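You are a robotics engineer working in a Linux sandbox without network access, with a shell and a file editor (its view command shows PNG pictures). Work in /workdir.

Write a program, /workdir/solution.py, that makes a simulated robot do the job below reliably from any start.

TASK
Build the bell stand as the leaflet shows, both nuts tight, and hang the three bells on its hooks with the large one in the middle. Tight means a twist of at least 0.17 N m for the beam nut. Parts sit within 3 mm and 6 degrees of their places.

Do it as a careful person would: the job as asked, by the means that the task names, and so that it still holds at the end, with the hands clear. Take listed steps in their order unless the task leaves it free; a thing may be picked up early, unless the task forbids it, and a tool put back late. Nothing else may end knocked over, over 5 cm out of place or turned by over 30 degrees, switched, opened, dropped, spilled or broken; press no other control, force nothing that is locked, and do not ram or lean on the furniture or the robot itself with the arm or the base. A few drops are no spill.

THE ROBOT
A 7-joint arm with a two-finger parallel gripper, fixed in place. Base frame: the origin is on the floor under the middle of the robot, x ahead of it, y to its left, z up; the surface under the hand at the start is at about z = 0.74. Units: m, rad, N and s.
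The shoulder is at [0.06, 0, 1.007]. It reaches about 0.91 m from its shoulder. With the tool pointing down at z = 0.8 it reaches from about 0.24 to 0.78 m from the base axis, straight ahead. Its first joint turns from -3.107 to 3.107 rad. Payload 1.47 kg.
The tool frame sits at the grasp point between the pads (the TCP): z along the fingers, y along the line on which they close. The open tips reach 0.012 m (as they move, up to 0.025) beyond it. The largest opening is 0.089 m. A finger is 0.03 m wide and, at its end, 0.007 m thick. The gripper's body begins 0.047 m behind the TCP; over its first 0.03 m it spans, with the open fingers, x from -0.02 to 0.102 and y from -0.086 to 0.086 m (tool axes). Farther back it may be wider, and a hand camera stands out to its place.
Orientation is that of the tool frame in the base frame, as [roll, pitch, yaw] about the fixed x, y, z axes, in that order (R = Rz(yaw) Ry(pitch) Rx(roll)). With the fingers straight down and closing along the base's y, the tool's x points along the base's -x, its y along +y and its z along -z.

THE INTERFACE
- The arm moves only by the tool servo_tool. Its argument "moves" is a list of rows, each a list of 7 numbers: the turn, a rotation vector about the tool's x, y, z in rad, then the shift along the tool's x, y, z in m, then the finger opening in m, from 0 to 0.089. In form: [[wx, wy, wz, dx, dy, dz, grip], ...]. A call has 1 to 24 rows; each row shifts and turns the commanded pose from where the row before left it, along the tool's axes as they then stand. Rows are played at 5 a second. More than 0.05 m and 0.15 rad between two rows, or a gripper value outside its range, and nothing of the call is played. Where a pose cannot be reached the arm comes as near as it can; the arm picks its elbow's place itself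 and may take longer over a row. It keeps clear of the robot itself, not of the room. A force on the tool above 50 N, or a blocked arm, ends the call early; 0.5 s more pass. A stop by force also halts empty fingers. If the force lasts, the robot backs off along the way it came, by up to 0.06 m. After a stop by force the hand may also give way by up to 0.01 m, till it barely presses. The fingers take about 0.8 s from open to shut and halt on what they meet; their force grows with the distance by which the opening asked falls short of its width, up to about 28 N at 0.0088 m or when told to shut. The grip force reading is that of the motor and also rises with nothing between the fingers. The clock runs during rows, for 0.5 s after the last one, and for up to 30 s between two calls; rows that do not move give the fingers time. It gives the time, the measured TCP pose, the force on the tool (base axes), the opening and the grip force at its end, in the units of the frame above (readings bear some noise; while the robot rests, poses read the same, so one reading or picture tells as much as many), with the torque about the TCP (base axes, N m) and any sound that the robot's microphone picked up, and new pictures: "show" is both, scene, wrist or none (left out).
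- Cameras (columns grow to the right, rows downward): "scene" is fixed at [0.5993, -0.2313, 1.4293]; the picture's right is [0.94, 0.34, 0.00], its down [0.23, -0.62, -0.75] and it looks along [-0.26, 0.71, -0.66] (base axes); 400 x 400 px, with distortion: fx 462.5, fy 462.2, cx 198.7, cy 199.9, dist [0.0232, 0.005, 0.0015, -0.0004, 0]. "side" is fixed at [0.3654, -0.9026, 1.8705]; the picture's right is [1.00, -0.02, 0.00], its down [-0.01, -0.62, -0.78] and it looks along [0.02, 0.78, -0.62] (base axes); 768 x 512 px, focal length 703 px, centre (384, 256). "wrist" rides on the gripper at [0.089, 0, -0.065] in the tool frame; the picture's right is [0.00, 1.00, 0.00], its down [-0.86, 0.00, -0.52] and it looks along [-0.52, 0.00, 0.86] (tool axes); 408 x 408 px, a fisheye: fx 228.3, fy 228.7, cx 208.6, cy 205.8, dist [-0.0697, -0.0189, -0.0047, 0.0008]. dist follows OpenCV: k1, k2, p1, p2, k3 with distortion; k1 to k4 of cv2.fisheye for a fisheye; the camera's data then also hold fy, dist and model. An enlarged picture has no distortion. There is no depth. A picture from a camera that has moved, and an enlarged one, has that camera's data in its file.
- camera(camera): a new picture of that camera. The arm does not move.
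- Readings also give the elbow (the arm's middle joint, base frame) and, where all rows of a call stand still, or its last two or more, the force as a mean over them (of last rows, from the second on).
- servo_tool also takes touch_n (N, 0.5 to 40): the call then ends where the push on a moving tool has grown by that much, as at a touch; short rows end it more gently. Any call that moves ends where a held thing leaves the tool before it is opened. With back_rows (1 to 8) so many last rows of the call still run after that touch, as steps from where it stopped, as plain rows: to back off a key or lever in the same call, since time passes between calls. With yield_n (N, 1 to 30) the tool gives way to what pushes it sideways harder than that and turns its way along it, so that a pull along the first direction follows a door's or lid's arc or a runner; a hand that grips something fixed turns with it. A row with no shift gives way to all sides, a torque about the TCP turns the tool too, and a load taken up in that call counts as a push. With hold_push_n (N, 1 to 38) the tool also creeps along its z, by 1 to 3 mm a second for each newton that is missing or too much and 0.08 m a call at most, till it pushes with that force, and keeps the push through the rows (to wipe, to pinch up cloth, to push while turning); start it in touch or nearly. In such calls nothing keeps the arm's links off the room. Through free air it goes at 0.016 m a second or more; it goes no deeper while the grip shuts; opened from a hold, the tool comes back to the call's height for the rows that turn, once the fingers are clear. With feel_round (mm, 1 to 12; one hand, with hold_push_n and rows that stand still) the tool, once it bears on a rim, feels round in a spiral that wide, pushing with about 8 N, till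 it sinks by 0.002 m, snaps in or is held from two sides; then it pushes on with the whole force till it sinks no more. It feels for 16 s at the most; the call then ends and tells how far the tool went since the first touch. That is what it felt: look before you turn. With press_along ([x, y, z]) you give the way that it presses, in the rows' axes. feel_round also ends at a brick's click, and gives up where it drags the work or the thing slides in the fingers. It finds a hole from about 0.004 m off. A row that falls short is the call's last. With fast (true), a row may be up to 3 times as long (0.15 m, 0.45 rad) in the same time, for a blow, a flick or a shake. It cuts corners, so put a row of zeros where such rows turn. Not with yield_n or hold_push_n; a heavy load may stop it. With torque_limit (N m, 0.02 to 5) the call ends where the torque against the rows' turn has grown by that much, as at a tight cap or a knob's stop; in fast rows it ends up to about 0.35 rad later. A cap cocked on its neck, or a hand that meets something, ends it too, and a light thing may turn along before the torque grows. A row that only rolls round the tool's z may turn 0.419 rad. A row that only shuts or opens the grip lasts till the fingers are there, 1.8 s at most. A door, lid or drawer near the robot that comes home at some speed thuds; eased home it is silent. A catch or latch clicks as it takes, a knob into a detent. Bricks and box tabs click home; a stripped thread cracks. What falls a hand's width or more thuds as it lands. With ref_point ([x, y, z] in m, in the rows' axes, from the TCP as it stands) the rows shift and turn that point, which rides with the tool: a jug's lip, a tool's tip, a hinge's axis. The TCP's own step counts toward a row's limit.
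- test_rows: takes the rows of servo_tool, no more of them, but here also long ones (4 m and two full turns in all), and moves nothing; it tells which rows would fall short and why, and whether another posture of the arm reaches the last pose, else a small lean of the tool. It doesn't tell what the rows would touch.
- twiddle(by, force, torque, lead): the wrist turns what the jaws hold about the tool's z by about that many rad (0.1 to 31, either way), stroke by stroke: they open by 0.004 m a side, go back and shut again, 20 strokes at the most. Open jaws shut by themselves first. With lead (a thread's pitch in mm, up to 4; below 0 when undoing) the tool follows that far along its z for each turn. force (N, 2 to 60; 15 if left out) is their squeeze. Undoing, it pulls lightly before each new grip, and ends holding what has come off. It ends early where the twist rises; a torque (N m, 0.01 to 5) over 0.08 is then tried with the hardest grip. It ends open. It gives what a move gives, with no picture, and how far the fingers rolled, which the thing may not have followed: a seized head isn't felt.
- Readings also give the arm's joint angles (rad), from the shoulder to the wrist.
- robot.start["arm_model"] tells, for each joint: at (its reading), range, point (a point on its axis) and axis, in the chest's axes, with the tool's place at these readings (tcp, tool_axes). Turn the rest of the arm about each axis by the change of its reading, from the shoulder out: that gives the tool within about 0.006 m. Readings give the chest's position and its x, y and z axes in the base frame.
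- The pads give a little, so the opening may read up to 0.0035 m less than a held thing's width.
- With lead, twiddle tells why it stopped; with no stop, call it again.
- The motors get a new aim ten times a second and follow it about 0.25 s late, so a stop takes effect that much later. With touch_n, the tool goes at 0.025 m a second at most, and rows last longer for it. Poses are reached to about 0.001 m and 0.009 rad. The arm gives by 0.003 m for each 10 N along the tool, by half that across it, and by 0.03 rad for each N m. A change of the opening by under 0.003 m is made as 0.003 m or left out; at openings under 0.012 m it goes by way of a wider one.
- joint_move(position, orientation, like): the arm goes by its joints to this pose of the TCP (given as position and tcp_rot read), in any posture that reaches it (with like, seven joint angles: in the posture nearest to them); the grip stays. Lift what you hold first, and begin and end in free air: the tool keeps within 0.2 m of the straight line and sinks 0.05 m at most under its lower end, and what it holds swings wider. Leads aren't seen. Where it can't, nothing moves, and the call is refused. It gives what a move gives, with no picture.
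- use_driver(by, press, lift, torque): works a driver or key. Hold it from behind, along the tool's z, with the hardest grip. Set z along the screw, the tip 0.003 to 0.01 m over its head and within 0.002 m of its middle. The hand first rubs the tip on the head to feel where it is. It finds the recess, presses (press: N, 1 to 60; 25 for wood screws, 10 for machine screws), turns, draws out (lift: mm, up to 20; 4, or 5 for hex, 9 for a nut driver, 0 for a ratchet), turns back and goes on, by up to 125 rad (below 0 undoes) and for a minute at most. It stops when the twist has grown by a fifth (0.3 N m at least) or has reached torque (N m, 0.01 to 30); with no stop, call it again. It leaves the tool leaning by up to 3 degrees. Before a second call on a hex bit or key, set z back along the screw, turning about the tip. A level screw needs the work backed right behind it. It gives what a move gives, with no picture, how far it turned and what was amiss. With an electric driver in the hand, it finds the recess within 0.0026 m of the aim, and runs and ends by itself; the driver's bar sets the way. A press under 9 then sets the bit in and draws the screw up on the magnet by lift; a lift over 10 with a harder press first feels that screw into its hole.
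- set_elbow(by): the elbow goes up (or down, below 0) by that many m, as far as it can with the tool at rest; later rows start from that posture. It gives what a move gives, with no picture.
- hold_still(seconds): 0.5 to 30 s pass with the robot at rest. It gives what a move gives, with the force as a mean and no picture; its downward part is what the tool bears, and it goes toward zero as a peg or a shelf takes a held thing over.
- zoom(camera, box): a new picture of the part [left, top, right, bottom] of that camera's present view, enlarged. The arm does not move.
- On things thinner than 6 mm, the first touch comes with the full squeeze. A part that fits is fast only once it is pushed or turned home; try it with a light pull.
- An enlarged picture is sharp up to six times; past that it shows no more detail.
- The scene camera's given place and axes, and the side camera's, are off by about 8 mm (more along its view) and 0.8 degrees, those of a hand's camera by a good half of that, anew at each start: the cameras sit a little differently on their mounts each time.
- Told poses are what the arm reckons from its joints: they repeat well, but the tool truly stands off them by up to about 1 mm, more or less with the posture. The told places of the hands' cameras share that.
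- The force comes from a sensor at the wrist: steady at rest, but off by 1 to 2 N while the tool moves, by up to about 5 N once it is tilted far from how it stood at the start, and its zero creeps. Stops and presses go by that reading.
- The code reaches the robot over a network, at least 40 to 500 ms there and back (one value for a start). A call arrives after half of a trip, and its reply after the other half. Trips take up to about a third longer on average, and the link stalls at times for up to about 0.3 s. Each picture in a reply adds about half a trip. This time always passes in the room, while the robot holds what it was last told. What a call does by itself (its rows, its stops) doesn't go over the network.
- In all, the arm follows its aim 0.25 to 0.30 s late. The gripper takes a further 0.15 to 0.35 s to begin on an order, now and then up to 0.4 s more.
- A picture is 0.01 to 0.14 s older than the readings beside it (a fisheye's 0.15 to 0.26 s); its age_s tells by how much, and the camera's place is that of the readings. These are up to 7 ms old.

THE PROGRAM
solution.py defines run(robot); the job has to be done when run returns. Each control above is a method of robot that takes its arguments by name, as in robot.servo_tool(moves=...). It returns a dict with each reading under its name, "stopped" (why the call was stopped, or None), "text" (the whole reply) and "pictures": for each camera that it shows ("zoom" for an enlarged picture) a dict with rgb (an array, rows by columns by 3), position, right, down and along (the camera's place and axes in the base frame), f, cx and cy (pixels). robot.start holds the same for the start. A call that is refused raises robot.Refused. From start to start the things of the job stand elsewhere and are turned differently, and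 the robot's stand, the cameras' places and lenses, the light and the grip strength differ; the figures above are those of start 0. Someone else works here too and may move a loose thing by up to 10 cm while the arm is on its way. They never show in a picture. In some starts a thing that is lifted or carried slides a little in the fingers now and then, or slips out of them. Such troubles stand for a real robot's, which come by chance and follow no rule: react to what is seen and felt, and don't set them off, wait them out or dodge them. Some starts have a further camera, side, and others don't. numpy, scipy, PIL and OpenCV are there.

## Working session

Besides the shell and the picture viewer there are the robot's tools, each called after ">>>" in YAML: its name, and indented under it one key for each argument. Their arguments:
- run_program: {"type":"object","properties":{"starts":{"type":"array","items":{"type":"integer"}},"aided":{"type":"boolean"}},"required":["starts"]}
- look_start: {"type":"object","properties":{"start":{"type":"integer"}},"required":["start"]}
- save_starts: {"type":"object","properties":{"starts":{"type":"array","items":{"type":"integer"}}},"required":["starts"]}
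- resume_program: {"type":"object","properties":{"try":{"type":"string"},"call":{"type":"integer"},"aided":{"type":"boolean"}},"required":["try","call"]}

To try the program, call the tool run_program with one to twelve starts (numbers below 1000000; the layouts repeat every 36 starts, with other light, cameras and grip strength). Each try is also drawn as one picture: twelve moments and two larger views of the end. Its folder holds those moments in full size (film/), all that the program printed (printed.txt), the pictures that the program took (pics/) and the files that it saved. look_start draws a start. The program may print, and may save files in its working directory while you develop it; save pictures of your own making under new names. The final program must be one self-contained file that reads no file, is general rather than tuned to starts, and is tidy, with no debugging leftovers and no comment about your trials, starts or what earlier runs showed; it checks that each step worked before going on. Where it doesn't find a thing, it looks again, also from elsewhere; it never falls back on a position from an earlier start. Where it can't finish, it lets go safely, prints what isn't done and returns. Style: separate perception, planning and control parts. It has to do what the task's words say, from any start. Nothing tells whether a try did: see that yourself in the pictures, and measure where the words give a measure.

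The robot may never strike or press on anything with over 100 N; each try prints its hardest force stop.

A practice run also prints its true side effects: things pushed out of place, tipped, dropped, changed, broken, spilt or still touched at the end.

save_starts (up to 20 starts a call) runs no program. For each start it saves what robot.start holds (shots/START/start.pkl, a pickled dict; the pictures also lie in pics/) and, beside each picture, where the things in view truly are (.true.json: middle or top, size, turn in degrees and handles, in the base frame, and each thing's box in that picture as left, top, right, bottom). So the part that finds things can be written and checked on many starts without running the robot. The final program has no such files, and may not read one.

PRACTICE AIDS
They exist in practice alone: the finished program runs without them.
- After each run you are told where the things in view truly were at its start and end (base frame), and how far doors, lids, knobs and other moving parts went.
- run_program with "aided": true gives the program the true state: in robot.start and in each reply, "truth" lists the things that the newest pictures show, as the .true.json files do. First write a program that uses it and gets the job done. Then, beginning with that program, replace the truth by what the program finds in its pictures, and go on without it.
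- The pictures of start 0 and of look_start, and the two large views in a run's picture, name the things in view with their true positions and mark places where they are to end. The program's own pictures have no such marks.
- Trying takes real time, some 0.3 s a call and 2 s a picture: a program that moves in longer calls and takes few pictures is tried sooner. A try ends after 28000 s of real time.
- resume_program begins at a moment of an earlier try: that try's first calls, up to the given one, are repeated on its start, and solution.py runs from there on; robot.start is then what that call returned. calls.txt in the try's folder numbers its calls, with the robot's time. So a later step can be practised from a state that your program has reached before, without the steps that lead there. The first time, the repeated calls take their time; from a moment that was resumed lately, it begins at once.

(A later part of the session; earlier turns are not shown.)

```bash
cd /workdir && cat src/10_head.py src/20_models.py
```

```text
"""Build the brass bell stand and hang its three bells.

The program has five parts:
  models      the shapes of the parts, the leaflet and the hand
  perception  finds the parts in the hand camera's pictures and calibrates that camera
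  planning    chooses grasps, places and paths that are in reach and clear
  control     moves the arm and the fingers
  job         the leaflet's steps, each checked before the next one begins

Poses are 4 x 4 matrices in the base frame. Units are m, rad and N unless marked as mm.
"""
import contextlib
import functools
import itertools
from collections import namedtuple

import cv2
import numpy as np
from scipy.ndimage import maximum_filter1d
from scipy.optimize import least_squares
from scipy.spatial import ConvexHull, cKDTree
from scipy.spatial.transform import Rotation

MM = 1e-3
DEG = np.pi / 180
X, Y, Z = np.eye(3)


class Trouble(Exception):
    """A step did not work out; it may be tried again."""


class NoWay(Trouble):
    """The arm cannot get to a pose; nothing has moved."""


class NotFound(Trouble):
    """A whole search was in vain."""


def frame(rotation=None, origin=(0, 0, 0)):
    pose = np.eye(4)
    if rotation is not None:
        pose[:3, :3] = rotation
    pose[:3, 3] = origin
    return pose


def shift(offset):
    return frame(None, offset)


def spin(rotvec, about=(0, 0, 0)):
    """The turn by a rotation vector about a point."""
    rotation = Rotation.from_rotvec(rotvec).as_matrix()
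    return frame(rotation, about - rotation @ about)


def inverse(pose):
    return frame(pose[:3, :3].T, -pose[:3, :3].T @ pose[:3, 3])


def apply(pose, points):
    return np.asarray(points) @ pose[:3, :3].T + pose[:3, 3]


def unit(vector):
    return vector / np.linalg.norm(vector)


def heading(angle):
    return np.array([np.cos(angle), np.sin(angle), 0.0])


def azimuth(vector):
    return np.arctan2(vector[1], vector[0])


def wrap(angle):
    return (angle + np.pi) % (2 * np.pi) - np.pi


def angle_between(a, b):
    return np.arctan2(np.linalg.norm(np.cross(a, b)), a @ b)


def turn_between(a, b):
    """The rotation vector, in base axes, that turns pose a's axes into pose b's."""
    return Rotation.from_matrix(b[:3, :3] @ a[:3, :3].T).as_rotvec()


def tipped(pose, tip):
    """A pose turned about its origin till its z is so far from the vertical."""
    hinge = unit(np.cross(Z, pose[:3, 2]) + 1e-9 * X)
    return spin((tip - angle_between(Z, pose[:3, 2])) * hinge, pose[:3, 3]) @ pose


def near(a, b, distance, angle):
    return (np.linalg.norm(b[:3, 3] - a[:3, 3]) < distance
            and np.linalg.norm(turn_between(a, b)) < angle)


def blend(a, b, share):
    """The pose so far along the straight way from a to b."""
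    origin = a[:3, 3]
    return shift(share * (b[:3, 3] - origin)) @ spin(share * turn_between(a, b), origin) @ a


def straight_way(stops, pace, turn):
    """Poses on straight ways from stop to stop, no more than pace and turn apart."""
    yield stops[0]
    for a, b in zip(stops, stops[1:]):
        count = int(max(np.linalg.norm(b[:3, 3] - a[:3, 3]) / pace,
                        np.linalg.norm(turn_between(a, b)) / turn)) + 1
        for k in range(1, count + 1):
            yield blend(a, b, k / count)


def hand_pose(point, bearing, lean=0.0):
    """The tool at a point, fingers down, its x on a bearing, the fingers then leant toward that."""
    ahead = heading(bearing)
    return frame(np.column_stack([ahead, np.cross(-Z, ahead), -Z]), point) @ spin(lean * Y)
# ======================================================================================
# Models
# ======================================================================================

ROD_OFFSET, ROD_TOP, PLATE_TOP, BLOCK_TOP = 95 * MM, 146 * MM, 12 * MM, 24 * MM
PLATE_HALVES = np.array([118, 39]) * MM
PILLAR_HEIGHT, BEAM_HEIGHT = 104 * MM, 10 * MM
HOOK_SPACING = 55 * MM
THREAD, PITCH = 6.3 * MM, 1 * MM  # how far a nut runs down its rod, and how far in a turn
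RING_RADIUS, WIRE_RADIUS = 10.9 * MM, 2 * MM
RING_HEIGHT = {"small bell": 47.3 * MM, "large bell": 57.9 * MM}
BELLS = tuple(RING_HEIGHT)
KIT = {"base": 1, "pillar": 2, "beam": 1, "nut": 2, "small bell": 2, "large bell": 1}


def lathe(profile, x=0.0, sides=32):
    """Convex slices of a turned part with a (radius, height) profile."""
    a = np.linspace(0, 2 * np.pi, sides, endpoint=False)
    rings = [np.column_stack([x + r * np.cos(a), r * np.sin(a), np.full(sides, z)])
             for r, z in profile]
    return [np.vstack(pair) for pair in zip(rings, rings[1:])]


def slab(half_x, half_y, corner, bottom, top, x=0.0):
    """A flat bar with rounded corners."""
    a = np.linspace(0, np.pi / 2, 6)
    arc = np.column_stack([half_x - corner * (1 - np.cos(a)), half_y - corner * (1 - np.sin(a))])
    rim = np.vstack([arc * signs for signs in itertools.product((1, -1), repeat=2)]) + (x, 0)
    return [np.vstack([np.column_stack([rim, np.full(len(rim), z)]) for z in (bottom, top)])]


def wire(path, side, closed=False):
    """Round wire along a path that lies square to the direction side."""
    path = np.array(path, float)
    along = np.roll(path, -1, 0) - np.roll(path, 1, 0) if closed else np.gradient(path, axis=0)
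    a = np.linspace(0, 2 * np.pi, 14, endpoint=False)[:, None]
    rings = [p + WIRE_RADIUS / MM * (np.cos(a) * side + np.sin(a) * np.cross(unit(d), side))
             for p, d in zip(path, along)]
    return [np.vstack(pair) for pair in zip(rings, rings[1:] + (rings[:1] if closed else []))]


def ball(centre, radius, count=60):
    k = np.arange(count) + 0.5
    z, a = 1 - 2 * k / count, k * np.pi * (3 - 5 ** 0.5)
    r = np.sqrt(1 - z * z)
    return [centre + radius * np.column_stack([r * np.cos(a), r * np.sin(a), z])]


def crest(outline):
    """A piece of the beam's crest with an (x, z) outline."""
    return [np.array([(x, y, z) for x, z in outline for y in (-2.1, 2.1)])]


def base_pieces():
    """Of the plate only the top is modelled: its dark sides do not show against the table."""
    pieces = slab(*PLATE_HALVES / MM, 10, PLATE_TOP / MM - 0.2, PLATE_TOP / MM)
    pieces += lathe([(28, 12), (28, 13.5), (4, 20)])
    for x in (-ROD_OFFSET / MM, ROD_OFFSET / MM):
        pieces += slab(14, 14, 0.5, PLATE_TOP / MM, BLOCK_TOP / MM, x)
        pieces += lathe([(2.9, z) for z in np.linspace(24, 144.5, 5)] + [(1.8, 146)], x, 16)
    return pieces


def beam_pieces():
    pieces = [piece for x in (-73, 0, 73) for piece in slab(37, 8.9, 6.2, 0, 9.7, x)]
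    pieces += slab(80, 8.9, 0.1, 0, 9.7) + crest([(-7.2, 34.3), (7.2, 34.3), (0, 43.9)])
    a = np.linspace(0, np.pi, 13)
    for x, z, r in [(0, 21, 15), (22, 12.9, 11), (38, 12.5, 8.3), (49.7, 11.5, 6.7)]:
        for centre in {x, -x}:
            arc = list(zip(centre + r * np.cos(a), z + r * np.sin(a)))
            pieces += crest(arc + [(centre - r, 9.7), (centre + r, 9.7)])
    hook = [(-9, 6.5), (-23.2, 2.9), (-31, 2.8), (-35.7, 5.7), (-38.5, 7.9)]
    for x in (-HOOK_SPACING / MM, 0, HOOK_SPACING / MM):
        pieces += wire([(x, y, z) for y, z in hook], X) + ball(np.array([x, *hook[-1]]), 2.7)
    return pieces


def bell(profile, kind):
    a = np.linspace(0, 2 * np.pi, 24, endpoint=False)
    ring = RING_RADIUS * np.column_stack([np.cos(a), 0 * a, np.sin(a)]) + RING_HEIGHT[kind] * Z
    rests = [(0, 0, 180, 15), (106, 90, 360, 15), (105, 45, 360, 15), (105, -45, 360, 15),
             (100, 0, 360, 15)]
    leans = [(tip, 45, 360, 20) for tip in (20, 45, 80, 125)]
    return Shape(lathe(profile), rests, leans, wire(ring / MM, Y, closed=True))


def surface_points(pieces, spacing=3.5 * MM):
    """Evenly spread points on a set of convex pieces."""
    points = []
    for piece in pieces:
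        triangles = piece[ConvexHull(piece).simplices]
        steps = np.ceil(np.linalg.norm(np.ptp(triangles, axis=1), axis=1) / spacing).astype(int)
        for n in np.unique(steps):
            mix = np.array([(i, j, n - i - j) for i in range(n + 1) for j in range(n + 1 - i)]) / n
            points.append((mix @ triangles[steps == n]).reshape(-1, 3))
    points = np.vstack(points)
    outermost_first = points[np.argsort(-np.linalg.norm(points - points.mean(0), axis=1))]
    cells = np.round(outermost_first / spacing).astype(int)
    return outermost_first[np.unique(cells, axis=0, return_index=True)[1]]


class Shape:
    """A part as a union of convex pieces (in mm), with z up when it stands.

    rests lists the ways it can lie on a table: (tip angle about y, roll about its own z
    before that, the turn about the vertical after which it looks the same, search step);
    leans are those in which it needs a prop. The pieces of its head also show in front of its
    body. Flat upright sides mirror the dark table: those below the height skirt are left out
    of the pieces, and the rim of those that end at the height faint is not looked for.
    """

    def __init__(self, body, rests, leans=(), head=(), skirt=-1.0, faint=-1.0, points=None):
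        pieces = self.pieces = [*body, *head]
        self.vertices, self.skirt, self.faint = np.vstack(pieces) * MM, skirt, faint
        ends = np.cumsum([0] + [len(piece) for piece in pieces])
        self.spans, self.head_start = list(zip(ends, ends[1:])), ends[len(body)]
        self.points = surface_points([piece * MM for piece in pieces]) if points is None else points
        self.centre = (self.vertices.min(0) + self.vertices.max(0)) / 2
        self.radius = np.linalg.norm(self.vertices - self.centre, axis=1).max()
        self.turned, self.tips = rests[0][2] == 1, [rest[0] * DEG for rest in rests]
        self.rests, self.leans = (list(self.poses(ways)) for ways in (rests, leans))

    def poses(self, ways):
        for tip, roll, period, step in ways:
            pose = spin(tip * DEG * Y) @ spin(roll * DEG * Z)
            drop = apply(pose, self.vertices)[:, 2].min() if tip else 0.0
            pose = shift(-apply(pose, self.centre) * (1, 1, 0) - drop * Z) @ pose
            yield from (spin(a * DEG * Z) @ pose for a in range(0, period, step))


SHAPES = {
    "base": Shape(base_pieces(), [(0, 0, 180, 4)], skirt=PLATE_TOP + 0.1 * MM),
    "beam": Shape(beam_pieces(), [(0, 0, 360, 4), (90, -90, 360, 5), (138, 90, 360, 5)], faint=0.0),
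    "pillar": Shape(lathe([(13.5, 0), (13.5, 5), (9, 9), (9.5, 11), (6.8, 15), (10.4, 24),
                           (10.4, 54), (6.7, 84.5), (8.9, 90), (6.4, 93.3), (9.5, 99.6), (9.5, 104)]),
                    [(0, 0, 1, 1), (92.3, 0, 360, 8)],
                    [(14, 0, 360, 45), (28, 0, 360, 20), (50, 0, 360, 12), (72, 0, 360, 10)]),
    "nut": Shape(lathe([(9, 0), (9, 3), (12.5, 5.3), (12.3, 17), (8.9, 20.4), (4.3, 23.9)]),
                 [(0, 0, 1, 1), (92, 0, 360, 12), (123, 0, 360, 12), (57, 0, 360, 15)],
                 [(28, 0, 360, 30), (150, 0, 360, 30)],
                 lathe([(4.3, 23.9), (4.8, 28.3), (0.5, 34)])),
    "small bell": bell([(20, 0), (20, 3), (16, 6.5), (13.2, 26.3), (11.6, 31), (10.3, 32.8),
                        (5, 35.5)], "small bell"),
    "large bell": bell([(26, 0), (26, 3), (21.3, 8.5), (17.2, 34.1), (14.9, 41), (13, 43.2),
                        (6, 46.1)], "large bell"),
}


class Part:
    """One thing of the kit: loose, held, or in its seat on the stand."""

    def __init__(self, kind, pose, shape=None, members=None):
        self.kind, self.pose, self.shape = kind, pose, shape or SHAPES[kind]
        self.members = members or [self]
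        self.seat, self.tight = None, False
        self.examined = False  # whether its pose comes from several sides at once

    @property
    def centre(self):
        return apply(self.pose, self.shape.centre)

    @property
    def points(self):
        return apply(self.pose, self.shape.points)

    @property
    def tip(self):
        return angle_between(Z, self.pose[:3, 2])

    @property
    def upright(self):
        return self.tip < 20 * DEG

    @property
    def lies_plainly(self):
        """Whether it stands, or lies on its side in the usual way."""
        return min(abs(self.tip - tip) for tip in self.shape.tips[:2]) < 5 * DEG

    @property
    def bottom(self):
        """The height at which it rests."""
        return self.pose[2, 3] if self.tip < 2 * DEG else apply(self.pose, self.shape.vertices)[:, 2].min()


class Solid:
    """A convex body, as the planes of its faces."""

    def __init__(self, corners):
        planes = np.unique(ConvexHull(corners).equations.round(6), axis=0)
        self.normals, self.offsets = planes[:, :3], planes[:, 3]

    def distance(self, points):
        """A lower bound of each point's distance from the body."""
        return (points @ self.normals.T + self.offsets).max(-1)

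    def hides(self, eye, points):
        """Whether the body is in the line of sight from the eye to each point."""
        start, rate = self.normals @ eye + self.offsets, (points - eye) @ self.normals.T
        with np.errstate(divide="ignore", invalid="ignore"):
            crossing = -start / rate
        enter = np.where(rate < 0, crossing, 0).max(1).clip(0)
        leave = np.where(rate >= 0, crossing, 1).min(1).clip(None, 1)
        return enter < leave


LEAFLET_WIDTH, LEAFLET_DEPTH, LEAFLET_HEIGHT, LEAFLET_LEAN = 0.42, 0.193, 0.265, 0.14


def leaflet_solid(pose, margin=0.0):
    """The propped-up leaflet. Its frame is at the middle of its front edge, x toward the back."""
    side = [(-margin, 0), (LEAFLET_LEAN - margin, LEAFLET_HEIGHT + margin),
            (LEAFLET_DEPTH + margin, LEAFLET_HEIGHT + margin), (LEAFLET_DEPTH + margin, 0)]
    half = LEAFLET_WIDTH / 2 + margin
    return Solid(apply(pose, [(x, y, z) for x, z in side for y in (-half, half)]))


OPEN = 0.089


def fingertip(opening):
    """How far the fingers reach beyond the TCP; their links swing as they close."""
    return np.sqrt(0.055 ** 2 - (0.0355 - (OPEN - opening) / 2) ** 2) - 0.030


def hand_boxes(opening):
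    """Boxes round the hand in the tool frame, as (box, low or high corner, axis)."""
    tip, y = fingertip(opening) / MM, opening / 2 / MM
    finger = [[(-15, y, tip - 37), (15, y + 7, tip)],
              [(-15, y + 2, tip - 37), (15, y + 12.5, tip - 10)],
              [(-16, y + 3, tip - 50), (16, y + 22, tip - 32)],
              [(-16, y + 3, tip - 68), (16, y + 36, tip - 46)],
              [(-8, 30, -88), (8, min(y + 50, 87), tip - 55)]]
    other = [[(x0, -y1, z0), (x1, -y0, z1)] for (x0, y0, z0), (x1, y1, z1) in finger]
    body = [[(-25, -52, -85), (25, 52, -47)], [(-38, -52, -155), (38, 52, -85)],
            [(-56, -18, -120), (-30, 18, -68)]]
    camera = [[(30, -7, -125), (75, 7, -80)], [(64, -18, -98), (112, 18, -50)]]
    return np.array(finger + other + body + camera) * MM


def box_corners(boxes):
    return np.stack([boxes[:, pick, (0, 1, 2)] for pick in itertools.product((0, 1), repeat=3)], 1)


@functools.lru_cache(None)
def hand_points(opening):
    """Points over the hand, with the corners of the fingertips first."""
    corners = box_corners(hand_boxes(opening))
    return np.vstack([corners[0], corners[5], *corners, surface_points(corners, 15 * MM)])


Seat = namedtuple("Seat", "name kind x")
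STEPS = [[Seat("first pillar", "pillar", -ROD_OFFSET), Seat("second pillar", "pillar", ROD_OFFSET)],
         [Seat("beam", "beam", 0.0)],
         [Seat("first nut", "nut", -ROD_OFFSET), Seat("second nut", "nut", ROD_OFFSET)],
         [Seat("large bell", "large bell", 0.0), Seat("first small bell", "small bell", -HOOK_SPACING),
          Seat("second small bell", "small bell", HOOK_SPACING)]]
SEAT_HEIGHT = {"pillar": BLOCK_TOP, "beam": BLOCK_TOP + PILLAR_HEIGHT,
               "nut": BLOCK_TOP + PILLAR_HEIGHT + BEAM_HEIGHT}
RING_PATH = np.array([(0, -88, 8), (0, -37, 8), (0, -27, 3), (0, -27, -3.5)]) * MM  # beam's frame


class Scene:
    """What is known of the table and of the things on it and in the hand."""

    def __init__(self):
        self.table = 0.74
        self.leaflet = self.wall = None  # their poses
        self.ground = None  # a Solid over that part of the table where things have stood
        self.parts = []
        self.held = self.grip = None  # the part in the hand, and its pose in the tool frame
        self.last_seen = {}  # for a kind, where one of it was when it went missing

    def first(self, kind):
        return next((part for part in self.parts if part.kind == kind), None)

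    def in_seat(self, seat):
        return next((part for part in self.parts if part.seat == seat), None)

    def stand(self):
        return [part for part in self.parts if part.seat or part.kind == "base"]

    def loose(self):
        return [part for part in self.parts if part not in self.stand() and part is not self.held]

    def besides(self, part):
        return [other for other in self.parts if other not in part.members]

    def missing(self):
        return [kind for kind in KIT if sum(part.kind == kind for part in self.parts) < KIT[kind]]

    def lose(self, part):
        """Strike a part off the list of those whose places are known."""
        self.parts.remove(part)
        self.last_seen[part.kind] = part.centre

    def open_seats(self):
        """The empty seats of the first step that is not done."""
        steps = ([seat for seat in step if not self.in_seat(seat)] for step in STEPS)
        return next((seats for seats in steps if seats), [])

    def slack_nuts(self):
        return [part for part in self.stand() if part.kind == "nut" and not part.tight]

    def undone(self):
        return ([f"tightening the {nut.seat.name}" for nut in self.slack_nuts()]
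                + [f"the {seat.name}" for seat in itertools.chain(*STEPS) if not self.in_seat(seat)])

    def whole_stand(self):
        """The base and all that is built on it, as one part."""
        base, members = self.first("base"), self.stand()
        placed = [(inverse(base.pose) @ part.pose, part.shape) for part in members]
        pieces = [apply(pose, piece * MM) / MM for pose, shape in placed for piece in shape.pieces]
        points = np.vstack([apply(pose, shape.points) for pose, shape in placed])
        shape = Shape(pieces, [(0, 0, 360, 3)], skirt=base.shape.skirt, faint=SEAT_HEIGHT["beam"],
                      points=points)
        return Part("base", base.pose, shape, members)

    def move_base(self, pose):
        """Set the base's pose; what is built on it goes along."""
        change = pose @ inverse(self.first("base").pose)
        for part in self.stand():
            part.pose = change @ part.pose

    def mark_ground(self):
        corners = [(x, y * LEAFLET_WIDTH / 2, 0) for x in (0, LEAFLET_DEPTH) for y in (-1, 1)]
        points = np.vstack([apply(self.leaflet, corners)] + [part.points for part in self.parts])
        self.ground = Solid(np.vstack([points * (1, 1, 0), points * (1, 1, 0) + 2 * Z]))

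    def off_plate(self, points):
        """How far points are outside the base plate's rim, seen from above."""
        return (np.abs(apply(inverse(self.first("base").pose), points)[:, :2]) - PLATE_HALVES).max(1)

    def by_plate(self, part):
        return self.off_plate(part.points).min() < 0.01

    def landing_spots(self, kind, middle, radius):
        """The points round a place on which a thing may have come to rest."""
        steps = np.arange(-radius, radius, 4 * MM)
        spots = np.array([(x, y, self.table) for x in steps for y in steps if np.hypot(x, y) < radius])
        spots += middle * (1, 1, 0)
        spots = spots[leaflet_solid(self.leaflet).distance(spots + 0.01 * Z) > 0]
        if kind != "base":
            spots[:, 2] += PLATE_TOP * np.clip(0.5 - self.off_plate(spots) / 0.02, 0, 1)
        if kind == "nut" and self.first("beam") in self.stand():
            ledge = [(x, 0, BEAM_HEIGHT) for x in np.arange(-110, 110, 3) * MM if abs(x) > 0.06]
            spots = np.vstack([spots, apply(self.first("beam").pose, ledge)])
        return spots

    def settled(self, part):
        """A part's pose, set level and onto the table or the plate where it is nearly so."""
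        level = Part(part.kind, tipped(part.pose, 0) if part.tip < 2.5 * DEG else part.pose, part.shape)
        gap = min((floor - level.bottom for floor in (self.table, self.table + PLATE_TOP)), key=abs)
        return shift(gap * Z) @ level.pose if abs(gap) < 3 * MM else level.pose

    def is_seated(self, pose, seat):
        """Whether a part at a pose is in a seat; a nut may still be high on its thread."""
        misses = apply(pose - self.seat_pose(seat), np.outer([0.5, 1.5], SHAPES[seat.kind].centre * Z))
        if seat.kind == "nut":
            misses[:, 2] -= np.clip(misses[:, 2], 0, THREAD)
        return np.linalg.norm(misses, axis=1).max() < (6 if seat.kind in BELLS else 3.5) * MM

    def seat_pose(self, seat):
        """A part's pose in a seat, but for any turn about its own z."""
        if seat.kind in BELLS:
            ring = RING_PATH[-1] + seat.x * X
            return self.first("beam").pose @ shift(ring - RING_HEIGHT[seat.kind] * Z)
        return self.first("base").pose @ shift([seat.x, 0, SEAT_HEIGHT[seat.kind]])

    def way_in(self, seat):
        """The offsets from a seat through which its part comes in, from free air on."""
        if seat.kind in BELLS:
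            return (RING_PATH - RING_PATH[-1]) @ self.first("beam").pose[:3, :3].T
        return np.outer([ROD_TOP - SEAT_HEIGHT[seat.kind] + 22 * MM, 0], Z)
```

```bash
cd /workdir && sed -n 1,400p src/40_planning.py
```

```text
# ======================================================================================
# Planning
# ======================================================================================

Grasp = namedtuple("Grasp", "grip width opening cost drag")  # grip: the part in the tool frame
Move = namedtuple("Move", "grasp goal seat cost")  # with no seat, the goal is on the table
Nudge = namedtuple("Nudge", "tool way pressing")  # where the shut fingers start, and how they go on

BACK_OFF = shift(-0.07 * Z)  # from a grasp to where the hand comes in from and leaves to
LIFT = shift(0.02 * Z)
TRAVEL_ROOM = 15 * MM
CAMERA = np.array([0.089, 0, -0.065])
SAFE_TIP = {"pillar": 0, "beam": 36, "nut": 12, "small bell": 24, "large bell": 24}  # degrees; it rights itself
NUT_OPENING = 39 * MM
NUT_GRIP = shift((fingertip(25 * MM) + 2.5 * MM) * Z) @ spin(np.pi * Y)  # upright, on the tool's axis


class Arm:
    """The arm's kinematics. Postures are planned with the elbow up, well within the limits."""

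    LOW = np.array([-2.4, -0.85, -0.1, 0.6, -2.4, -1.2, -2.85])
    HIGH = np.array([1.9, 1.7, 0.1, 3.08, 2.4, 2.5, 2.85])
    EASY_LOW = np.array([-2.0, -0.3, -0.1, 0.95, -1.6, -0.8, -2.1])
    EASY_HIGH = np.array([1.7, 1.4, 0.1, 2.6, 1.6, 2.1, 2.1])

    def __init__(self, start):
        model = start["arm_model"]
        chest = frame(np.array(start["chest axes"]).T, start["chest position"])
        self.rest, self.points = np.array(model["at"]), apply(chest, model["point"])
        self.axes = np.array([unit(chest[:3, :3] @ axis) for axis in model["axis"]])
        axes = Rotation.from_matrix(np.array(model["tool_axes"]).T).as_matrix()
        self.tool = chest @ frame(axes, model["tcp"])
        self.shoulder = self.points[0]
        self.home = self.solve([hand_pose(self.shoulder + (0.42, 0, 0.12), 0)])[0][0]

    def forward(self, joints):
        """For each row of joint angles the tool's pose, and the joints' points and axes."""
        moved = np.tile(np.eye(4), (len(joints), 1, 1))
        step, points, axes = moved.copy(), [], []
        for point, axis, angles in zip(self.points, self.axes, (joints - self.rest).T):
            points.append(moved[:, :3, :3] @ point + moved[:, :3, 3])
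            axes.append(moved[:, :3, :3] @ axis)
            step[:, :3, :3] = Rotation.from_rotvec(np.outer(angles, axis)).as_matrix()
            step[:, :3, 3] = point - step[:, :3, :3] @ point
            moved = moved @ step
        return moved @ self.tool, np.stack(points, 1), np.stack(axes, 1)

    def solve(self, tools):
        """For each tool pose a posture and its strain, which is infinite where there is none."""
        tools = np.asarray(tools).reshape(-1, 4, 4)
        wrists = tools[:, :3, 3] - 0.22 * tools[:, :3, 2] - self.shoulder
        joints = np.tile([0, 0.1, 0, 1.7, 0, 1.1, 0], (len(tools), 1))
        joints[:, 0] = np.arctan2(wrists[:, 1], wrists[:, 0])
        joints[:, 6] = wrap(joints[:, 0] - np.arctan2(tools[:, 1, 0] + tools[:, 0, 1],
                                                      tools[:, 0, 0] - tools[:, 1, 1]))
        strain = np.full(len(tools), np.inf)
        active = np.flatnonzero(np.linalg.norm(wrists, axis=1) < 0.76)
        for _ in range(22):
            if not len(active):
                break
            now, points, axes = self.forward(joints[active])
            turn = Rotation.from_matrix(tools[active, :3, :3] @ now[:, :3, :3].swapaxes(1, 2))
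            miss = np.hstack([tools[active, :3, 3] - now[:, :3, 3], 0.3 * turn.as_rotvec()])
            slopes = np.dstack([np.cross(axes, now[:, None, :3, 3] - points), 0.3 * axes])
            slopes[:, 2] = 0
            normal = slopes.swapaxes(1, 2) @ slopes + 1e-4 * np.eye(6)
            step = (slopes @ np.linalg.solve(normal, miss[..., None]))[..., 0]
            joints[active] += step / np.maximum(np.abs(step).max(1, keepdims=True) / 0.4, 1)
            done = np.linalg.norm(miss, axis=1) < 0.2 * MM
            if done.any():
                strain[active[done]] = 1e-3 / np.linalg.eigvalsh(normal[done])[:, 0]
            active = active[~done]
        joints[:, 6] = wrap(joints[:, 6])
        within = ((joints > self.LOW) & (joints < self.HIGH)).all(1) & (strain < 3)
        strain += 3 * np.maximum(self.EASY_LOW - joints, joints - self.EASY_HIGH).clip(0).sum(1)
        return joints, np.where(within, strain, np.inf)

    def home_near(self, joints):
        """A posture high over the table, on the bearing and with about the roll of another."""
        return np.array([joints[0], *self.home[1:6], np.clip(joints[6], -2.4, 2.4)])

    def links(self, joints):
        """Centres and radii of spheres round the forearm and the wrist."""
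        tools, points, _ = self.forward(joints)
        elbow, wrist, flange = points[:, 3], points[:, 5], points[:, 6]
        centres = [elbow + share * (wrist - elbow) for share in (0.2, 0.4, 0.6, 0.8, 1)]
        centres += [flange + depth * tools[:, :3, 2] for depth in (-0.09, -0.05, -0.01)]
        return np.stack(centres, 1), np.array([0.08, 0.075, 0.07, 0.075, 0.08, 0.058, 0.052, 0.046])


def in_steps(postures):
    """The postures after the first, with more between them where a joint has far to go."""
    longest = np.array([1.2, 1, 1, 1, 1.6, 1.6, 2.4])
    return [posture for a, b in zip(postures, postures[1:])
            for posture in np.linspace(a, b, int((np.abs(b - a) / longest).max()) + 2)[1:]]


def box_gap(points, boxes):
    """The least distance between points and boxes, up to 5 cm."""
    points = points[((points > boxes.min((0, 1)) - 0.05) & (points < boxes.max((0, 1)) + 0.05)).all(1)]
    outside = np.maximum(boxes[:, 0] - points[:, None], points[:, None] - boxes[:, 1]).clip(0)
    return np.sqrt((outside ** 2).sum(2).min(initial=0.05 ** 2))


def table_room(tools, opening, table):
    """For each tool pose, the room to spare between the hand and the table."""
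    heights = tools[:, 2, :3] @ hand_points(opening)[:128].T + tools[:, 2, 3:] - table
    return np.minimum(heights[:, :16].min(1) - 1 * MM, heights[:, 96:].min(1) - 5 * MM)


MAP_CELL, MAP_HALF = 5 * MM, 220
MAP = np.moveaxis(np.mgrid[-MAP_HALF:MAP_HALF + 1, -MAP_HALF:MAP_HALF + 1, :1][..., 0], 0, -1) * MAP_CELL


def map_cells(points):
    """The indices of points in a map of the table."""
    cells = np.round(points[..., :2] / MAP_CELL).astype(int).clip(-MAP_HALF, MAP_HALF) + MAP_HALF
    return cells[..., 0], cells[..., 1]


class Room:
    """How much room the robot and its load have, beyond the least gap that each thing needs."""

    def __init__(self, scene, arm, without=None):
        self.arm, self.table, self.leaflet = arm, scene.table, leaflet_solid(scene.leaflet)
        self.leaflet_pose, self.wall, self.ground = scene.leaflet, inverse(scene.wall)[0], scene.ground
        self.stand, self.loose = (
            cKDTree(np.vstack([part.points for part in group if part is not without] + [-Z]))
            for group in (scene.stand(), scene.loose()))

    def heights(self):
        """A map of how high things stand over the table."""
        local = apply(inverse(self.leaflet_pose), MAP)
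        under = (np.abs(local[..., 1]) < LEAFLET_WIDTH / 2) & (local[..., 0] < LEAFLET_DEPTH)
        heights = under * np.clip(local[..., 0] / LEAFLET_LEAN, 0, 1) * LEAFLET_HEIGHT
        points = np.vstack([self.stand.data, self.loose.data])
        np.maximum.at(heights, map_cells(points), points[:, 2] - self.table)
        return np.where(MAP @ self.wall[:3] + self.wall[3] > 0, 1.0, heights)

    def inland(self):
        """A map of how far the table is known to reach round each point."""
        return 0.02 - self.ground.distance(MAP + self.table * Z)

    def free_map(self):
        free = (self.inland > 0) & (self.heights < 1 * MM)
        inside, outside = (cv2.distanceTransform(np.uint8(mask), cv2.DIST_L2, 5) for mask in (free, ~free))
        return (inside - outside) * MAP_CELL

    def free_round(self, points):
        """How far the bare table reaches round each point; below 0, how far off it is."""
        return self.free_map[map_cells(points)]

    def fixtures(self, points, radii=0.0):
        to_wall = -(points @ self.wall[:3] + self.wall[3])
        return (np.minimum(self.leaflet.distance(points), to_wall) - radii).min() - 6 * MM

    def for_load(self, points, seating=False):
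        trees = [self.loose] if seating else [self.loose, self.stand]
        gap = min(tree.query(points, distance_upper_bound=0.05)[0].min() for tree in trees)
        return min(gap - 4 * MM, self.fixtures(points))

    def along(self, tools, joints, opening, load=None, seating=False, least=0.0):
        """The least room at some tool poses. The load is points in the tool frame."""
        room = table_room(tools, opening, self.table).min()
        if room < least:
            return room
        room, boxes = 0.03, hand_boxes(opening)
        spheres, radii = self.arm.links(joints)
        for tool, centres in zip(tools, spheres):
            room = min(room, self.fixtures(apply(tool, hand_points(opening))),
                       self.fixtures(centres, radii), (centres[:, 2] - radii).min() - self.table)
            for tree, gap in ((self.stand, 1 * MM), (self.loose, 3 * MM)):
                room = min(room, box_gap(apply(inverse(tool), tree.data), boxes) - gap,
                           (tree.query(centres, distance_upper_bound=0.12)[0] - radii).min() - gap)
            if load is not None:
                room = min(room, self.for_load(apply(tool, load), seating))
            if room < least:
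                break
        return room

    def through(self, stops, opening, load=None, seating=False):
        """The least room on straight ways through some tool poses; below 0 if out of reach."""
        tools = np.array(list(straight_way(stops, 15 * MM, 0.12)))
        joints, strain = self.arm.solve(tools)
        if not np.isfinite(strain).all() or np.abs(np.diff(joints, axis=0)).max(initial=0) > 0.5:
            return -1.0
        return self.along(tools, joints, opening, load, seating)


def pad_on(point, bearing, lean, width, depth, aside=0.0):
    """The tool with a point between its pads, so deep behind their tips and aside along x."""
    return hand_pose(point, bearing, lean) @ shift([-aside, 0, depth - fingertip(width)])


def standing_grasps(part):
    """(tool, width, cost, drag) for a part that stands on its foot."""
    kind, yaw = part.kind, azimuth(part.pose[:3, 0])
    all_round, both_ways = np.arange(0, 360, 15) * DEG, (yaw, yaw + np.pi)
    if kind == "pillar":
        head = apply(part.pose, 0.101 * Z)
        for bearing, lean in itertools.product(all_round, np.array([0, 15, 30, 45]) * DEG):
            yield pad_on(head, bearing, lean, 19 * MM, 25 * MM), 19 * MM, 2 * lean, False
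    elif kind == "nut":
        for bearing in all_round:
            yield hand_pose(part.pose[:3, 3], bearing) @ shift(-NUT_GRIP[:3, 3]), 25 * MM, 0, False
        for bearing, lean in itertools.product(all_round, np.array([25, 45]) * DEG):
            tool = hand_pose(part.pose[:3, 3], bearing, lean)
            yield rest_tips(tool, 25 * MM, part.bottom), 25 * MM, 2, False
    elif kind in BELLS:
        ring, depth = apply(part.pose, RING_HEIGHT[kind] * Z), (14 if kind == BELLS[0] else 10) * MM
        for bearing, lean in itertools.product(both_ways, np.array([-20, -10, 10, 20, 35]) * DEG):
            tool = pad_on(ring, bearing + np.pi / 2, lean, 26 * MM, depth, 2 * MM * np.sign(lean))
            yield tool, 26 * MM, 2 * abs(lean), False
    elif kind == "beam":
        for bearing, lean in itertools.product(both_ways, np.array([0, 15, 30, 45, 55]) * DEG):
            tool = rest_tips(hand_pose(part.pose[:3, 3], bearing, lean), 4 * MM, part.pose[2, 3] + 10.5 * MM)
            yield tool, 4 * MM, 3 * lean, False
            for x in (-85 * MM, 85 * MM):
                tool = hand_pose(apply(part.pose, x * X), bearing, lean)
                yield rest_tips(tool, 18 * MM, part.bottom), 18 * MM, 1 + lean, True
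            for x in (-HOOK_SPACING, 0, HOOK_SPACING):
                tool = hand_pose(apply(part.pose, [x, -35 * MM, 0]), bearing + np.pi / 2, lean)
                yield rest_tips(tool, 5 * MM, part.bottom), 5 * MM, 2 + lean + 10 * abs(x), True


def rest_tips(tool, width, floor):
    """Shift a tool so that its pads are over where its TCP was, their tips just above a floor."""
    tips = np.array([(x, 0, fingertip(width)) for x in (-15 * MM, 15 * MM)]) @ tool[:3, :3].T
    low = tips[tips[:, 2].argmin()]
    anchor = tips.mean(0) + min(1, 2.5 * np.hypot(*tool[:2, 2])) * (low - tips.mean(0))
    return shift([-anchor[0], -anchor[1], floor + 1.5 * MM - tool[2, 3] - low[2]]) @ tool


WAISTS = {"pillar": [(0, 45, 21), (0, 68, 19), (0, 22, 21), (0, 95, 19)],  # y, z and width
          "beam": [(-22, 3, 5)], "nut": [(0, 11, 25)],
          "small bell": [(0, 18, 29)], "large bell": [(0, 22, 38)]}


def lying_grasps(part):
    """(tool, width, cost, drag) for a part on its side: across a waist or a hook, or end to end."""
    axis = part.pose[:3, 2]
    toward_foot = azimuth(-axis)
    for rank, (y, z, width) in enumerate(np.array(WAISTS[part.kind]) * MM):
        waist, tip = apply(part.pose, [0, y, z]), fingertip(width)
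        floor = max(part.bottom, waist[2] - width / 2 - 3 * MM)
        for way, lean in itertools.product((0, np.pi), np.array([-30, -15, 0, 15, 30, 45, 60]) * DEG):
            tool = rest_tips(hand_pose(waist, toward_foot + way, lean), width, floor)
            corners = apply(inverse(part.pose) @ tool, [(x * MM, 0, tip) for x in (-15, 15)])
            if tool[:3, 2] @ axis < -0.1 and part.kind != "beam":  # keep the fingertips off its foot
                tool = shift(max(2 * MM - corners[:, 2].min(), 0) * unit(axis * (1, 1, 0))) @ tool
            if apply(inverse(tool), [waist, waist + 5.5 * MM * axis])[:, 2].min() < tip - 2 * MM:
                yield tool, width, 1.5 * rank + abs(lean), False
    if part.kind == "nut":
        for way, skew, lean in itertools.product((-90, 90), (0, -20, 20), (0, 20, 35, 50)):
            tool = hand_pose(part.centre, toward_foot + (way + skew) * DEG, lean * DEG)
            yield rest_tips(tool, 34 * MM, part.bottom), 34 * MM, 2 + (lean + 4 * abs(skew)) * DEG, True


def rough_grasps(part):
    """(tool, width, cost, drag) round the middle of a part from any side, to get it into the open."""
    points, leans = part.points, np.array([-32, -18, 0, 20, 40, 55, 68]) * DEG
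    middle = apply(part.pose, part.shape.points.mean(0))
    for bearing, lean, rise in itertools.product(np.arange(0, 360, 15) * DEG, leans, (0, 12 * MM)):
        tool = hand_pose(middle + 4 * MM * np.sin(lean) * heading(bearing), bearing, lean)
        x, y, z = apply(inverse(rest_tips(tool, 0.03, part.bottom + rise)), points).T
        pads, inner = ((np.abs(x) < 15 * MM - rim) & (z < fingertip(0.03) - rim) for rim in (0, 3 * MM))
        if inner.any() and np.ptp(y[inner]) > (width := np.ptp(y[pads])) - 2 * MM and width < 0.07:
            tool = rest_tips(tool @ shift((y[pads].min() + width / 2) * Y), width, part.bottom + rise)
            yield from ((tool, width, 60 * width + abs(lean) + drag, drag) for drag in (False, True))


def pushes(part, way):
    """Nudges with a fingertip behind a part, the hand upright, leaning or on its side."""
    points, ahead, boxes = part.points[::3], unit(way), hand_boxes(0.0)
    middle, tips = points.mean(0), box_corners(boxes[[0, 5]]).reshape(-1, 3)
    tips = tips[tips[:, 2] > fingertip(0) - 1 * MM]
    attitudes = [spin(lean * DEG * Y) for lean in (0, -30, 30, 60)]
    attitudes += [spin(lean * DEG * Y) @ spin(roll * DEG * Z) for lean in (35, 55) for roll in (90, -90)]
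    for turn, attitude, rise in itertools.product(range(0, 360, 30), attitudes, (0, 12 * MM)):
        tool = hand_pose(middle, azimuth(way) + turn * DEG) @ attitude
        corners = apply(tool, tips)
        lowest = corners[corners[:, 2] < corners[:, 2].min() + 1 * MM].mean(0)
        tool = shift([*(middle - lowest)[:2], part.bottom + rise + 3 * MM - lowest[2]]) @ tool
        swept = apply(inverse(tool), points + np.arange(60, 0, -3)[:, None, None] * MM * ahead)
        gaps = np.maximum(boxes[[0, 5], 0].min(0) - swept, swept - boxes[[1, 6], 1].max(0)).max(2).min(1)
        behind = 60 * MM - 3 * MM * np.argmax(gaps < 3 * MM) + 3 * MM
        tool = shift(-behind * ahead) @ tool
        if gaps.min() < -2 * MM and box_gap(apply(inverse(tool), points), boxes) > 2 * MM:
            yield Nudge(tool, way + 3 * MM * ahead, False)


def rolls(part, way):
    """Nudges that roll a lying part under the fingertips, which it crosses at half their speed."""
    distance, axis = np.linalg.norm(way), part.pose[:3, 2]
    if part.upright or distance > 0.021 or abs(axis @ way) > 0.1 * distance:
        return
    for along, turn in itertools.product(np.array([0, -0.3, 0.3]) * part.shape.radius, (0, np.pi)):
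        tool = hand_pose(part.centre + along * axis - (distance - 11 * MM) * unit(way), azimuth(way) + turn)
        under = np.abs(apply(inverse(tool), part.points)[:, :2]) < (15 * MM, 7 * MM)
        tool[2, 3] = part.points[under.all(1), 2].max(initial=0) + fingertip(0)
        yield Nudge(tool, 2 * way, True)


class Planner:
    """Finds the moves that bring a part to its seat, and ways for the arm between them."""

    def __init__(self, scene, arm):
        self.scene, self.arm = scene, arm
        self.attempt, self.shunned = None, []  # tool poses: the one being tried, and those that failed

    def shun_attempt(self):
        if self.attempt is not None:
            self.shunned.append(self.attempt)
        self.attempt = None

    def solve(self, tools):
        """Postures and costs for tool poses. One failure makes a pose dearer, two rule it out."""
        postures, strains = self.arm.solve(tools)
        failures = [sum(near(shunned, tool, 0.02, 20 * DEG) for shunned in self.shunned) for tool in tools]
        return postures, strains + np.take([0, 1.5, np.inf], np.array(failures, int), mode="clip")

    def next_move(self, parts, seats, joints):
        """The part to take next and the first move of its shortest route to a seat, or None."""
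        for count in (1, 2, 3):
            found = []
            for part in parts:
                room = Room(self.scene, self.arm, part)
                grasps = self.grasps(part, joints)
                fitting = [seat for seat in seats if seat.kind == part.kind]
                move = self.route(part, grasps, fitting, count, room)
                if move:
                    found.append((part, move))
            if found:
                return min(found, key=lambda entry: entry[1].cost)
        for part in parts:
            grasps = self.grasps(part, joints) + self.grasps(part, joints, rough_grasps)
            if move := self.route(part, grasps, [], 3, Room(self.scene, self.arm, part)):
                return part, move
        return None

    def onward(self, grasp, seats, direct):
        """The best move for the held part as it lies in the hand; if not direct, to the table."""
        part, room = self.scene.held, Room(self.scene, self.arm)
        for count, ahead in [(1, seats)] * direct + [(2, seats), (3, seats), (2, []), (3, [])]:
            move = self.route(part, [grasp], ahead, count, room)
            if move:
                return move
        raise Trouble(f"no place was found for the {part.kind}")

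    def grasps(self, part, joints=None, family=None):
        """The grasps on a part that are in reach, the easiest first."""
        options = list((family or (standing_grasps if part.upright else lying_grasps))(part))
        postures, strains = self.solve([option[0] for option in options])
        if joints is not None:
            strains += 0.4 * np.abs(postures - joints).max(1)
        grasps = [Grasp(inverse(tool) @ part.pose, width, round(width + 14 * MM, 3), cost + strain, drag)
                  for (tool, width, cost, drag), strain in zip(options, strains) if strain < np.inf]
        return sorted(grasps, key=lambda grasp: grasp.cost)

    def route(self, part, grasps, seats, count, room, wanted=4):
        """The first move of a route of so many moves to one of the seats, or None."""
        moves, looks_ahead = [], 60 if wanted > 1 else 6
        for grasp in grasps:
            if len(moves) == wanted or looks_ahead <= 0 or any(move.cost < grasp.cost for move in moves):
                break
            if count == 1:
                options = self.seat_moves(part, grasp, seats, room)
                if not options:
                    continue
            elif (rest := self.rest_for(part, grasp, count == 2, not seats)) is None:
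                continue
            spare = 0.03 if part is self.scene.held else self.pick_room(part, grasp, room)
            if spare < 0:
                continue
            for move in (options if count == 1 else self.table_moves(part, grasp, rest, room))[:30]:
                least = min(spare, self.place_room(part, move, room))
                if least < 0:
                    continue
                cost = move.cost + 1.5 * max(1 - least / (12 * MM), 0)
                if count > 1 and seats:
                    there, looks_ahead = Part(part.kind, self.at_rest(move.goal)), looks_ahead - 1
                    later = self.route(there, self.grasps(there), seats, count - 1, room, 1)
                    if later is None and looks_ahead > 0:
                        continue
                    if later is None:
                        break
                    cost += later.cost
                moves.append(move._replace(cost=cost))
                break
        return min(moves, key=lambda move: move.cost, default=None)

    def at_rest(self, pose):
        """Where a part settles that is let go on the table."""
        if pose[2, 2] < np.cos(40 * DEG):
            return pose
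        return frame(tipped(pose, 0)[:3, :3], [*pose[:2, 3], self.scene.table])
```

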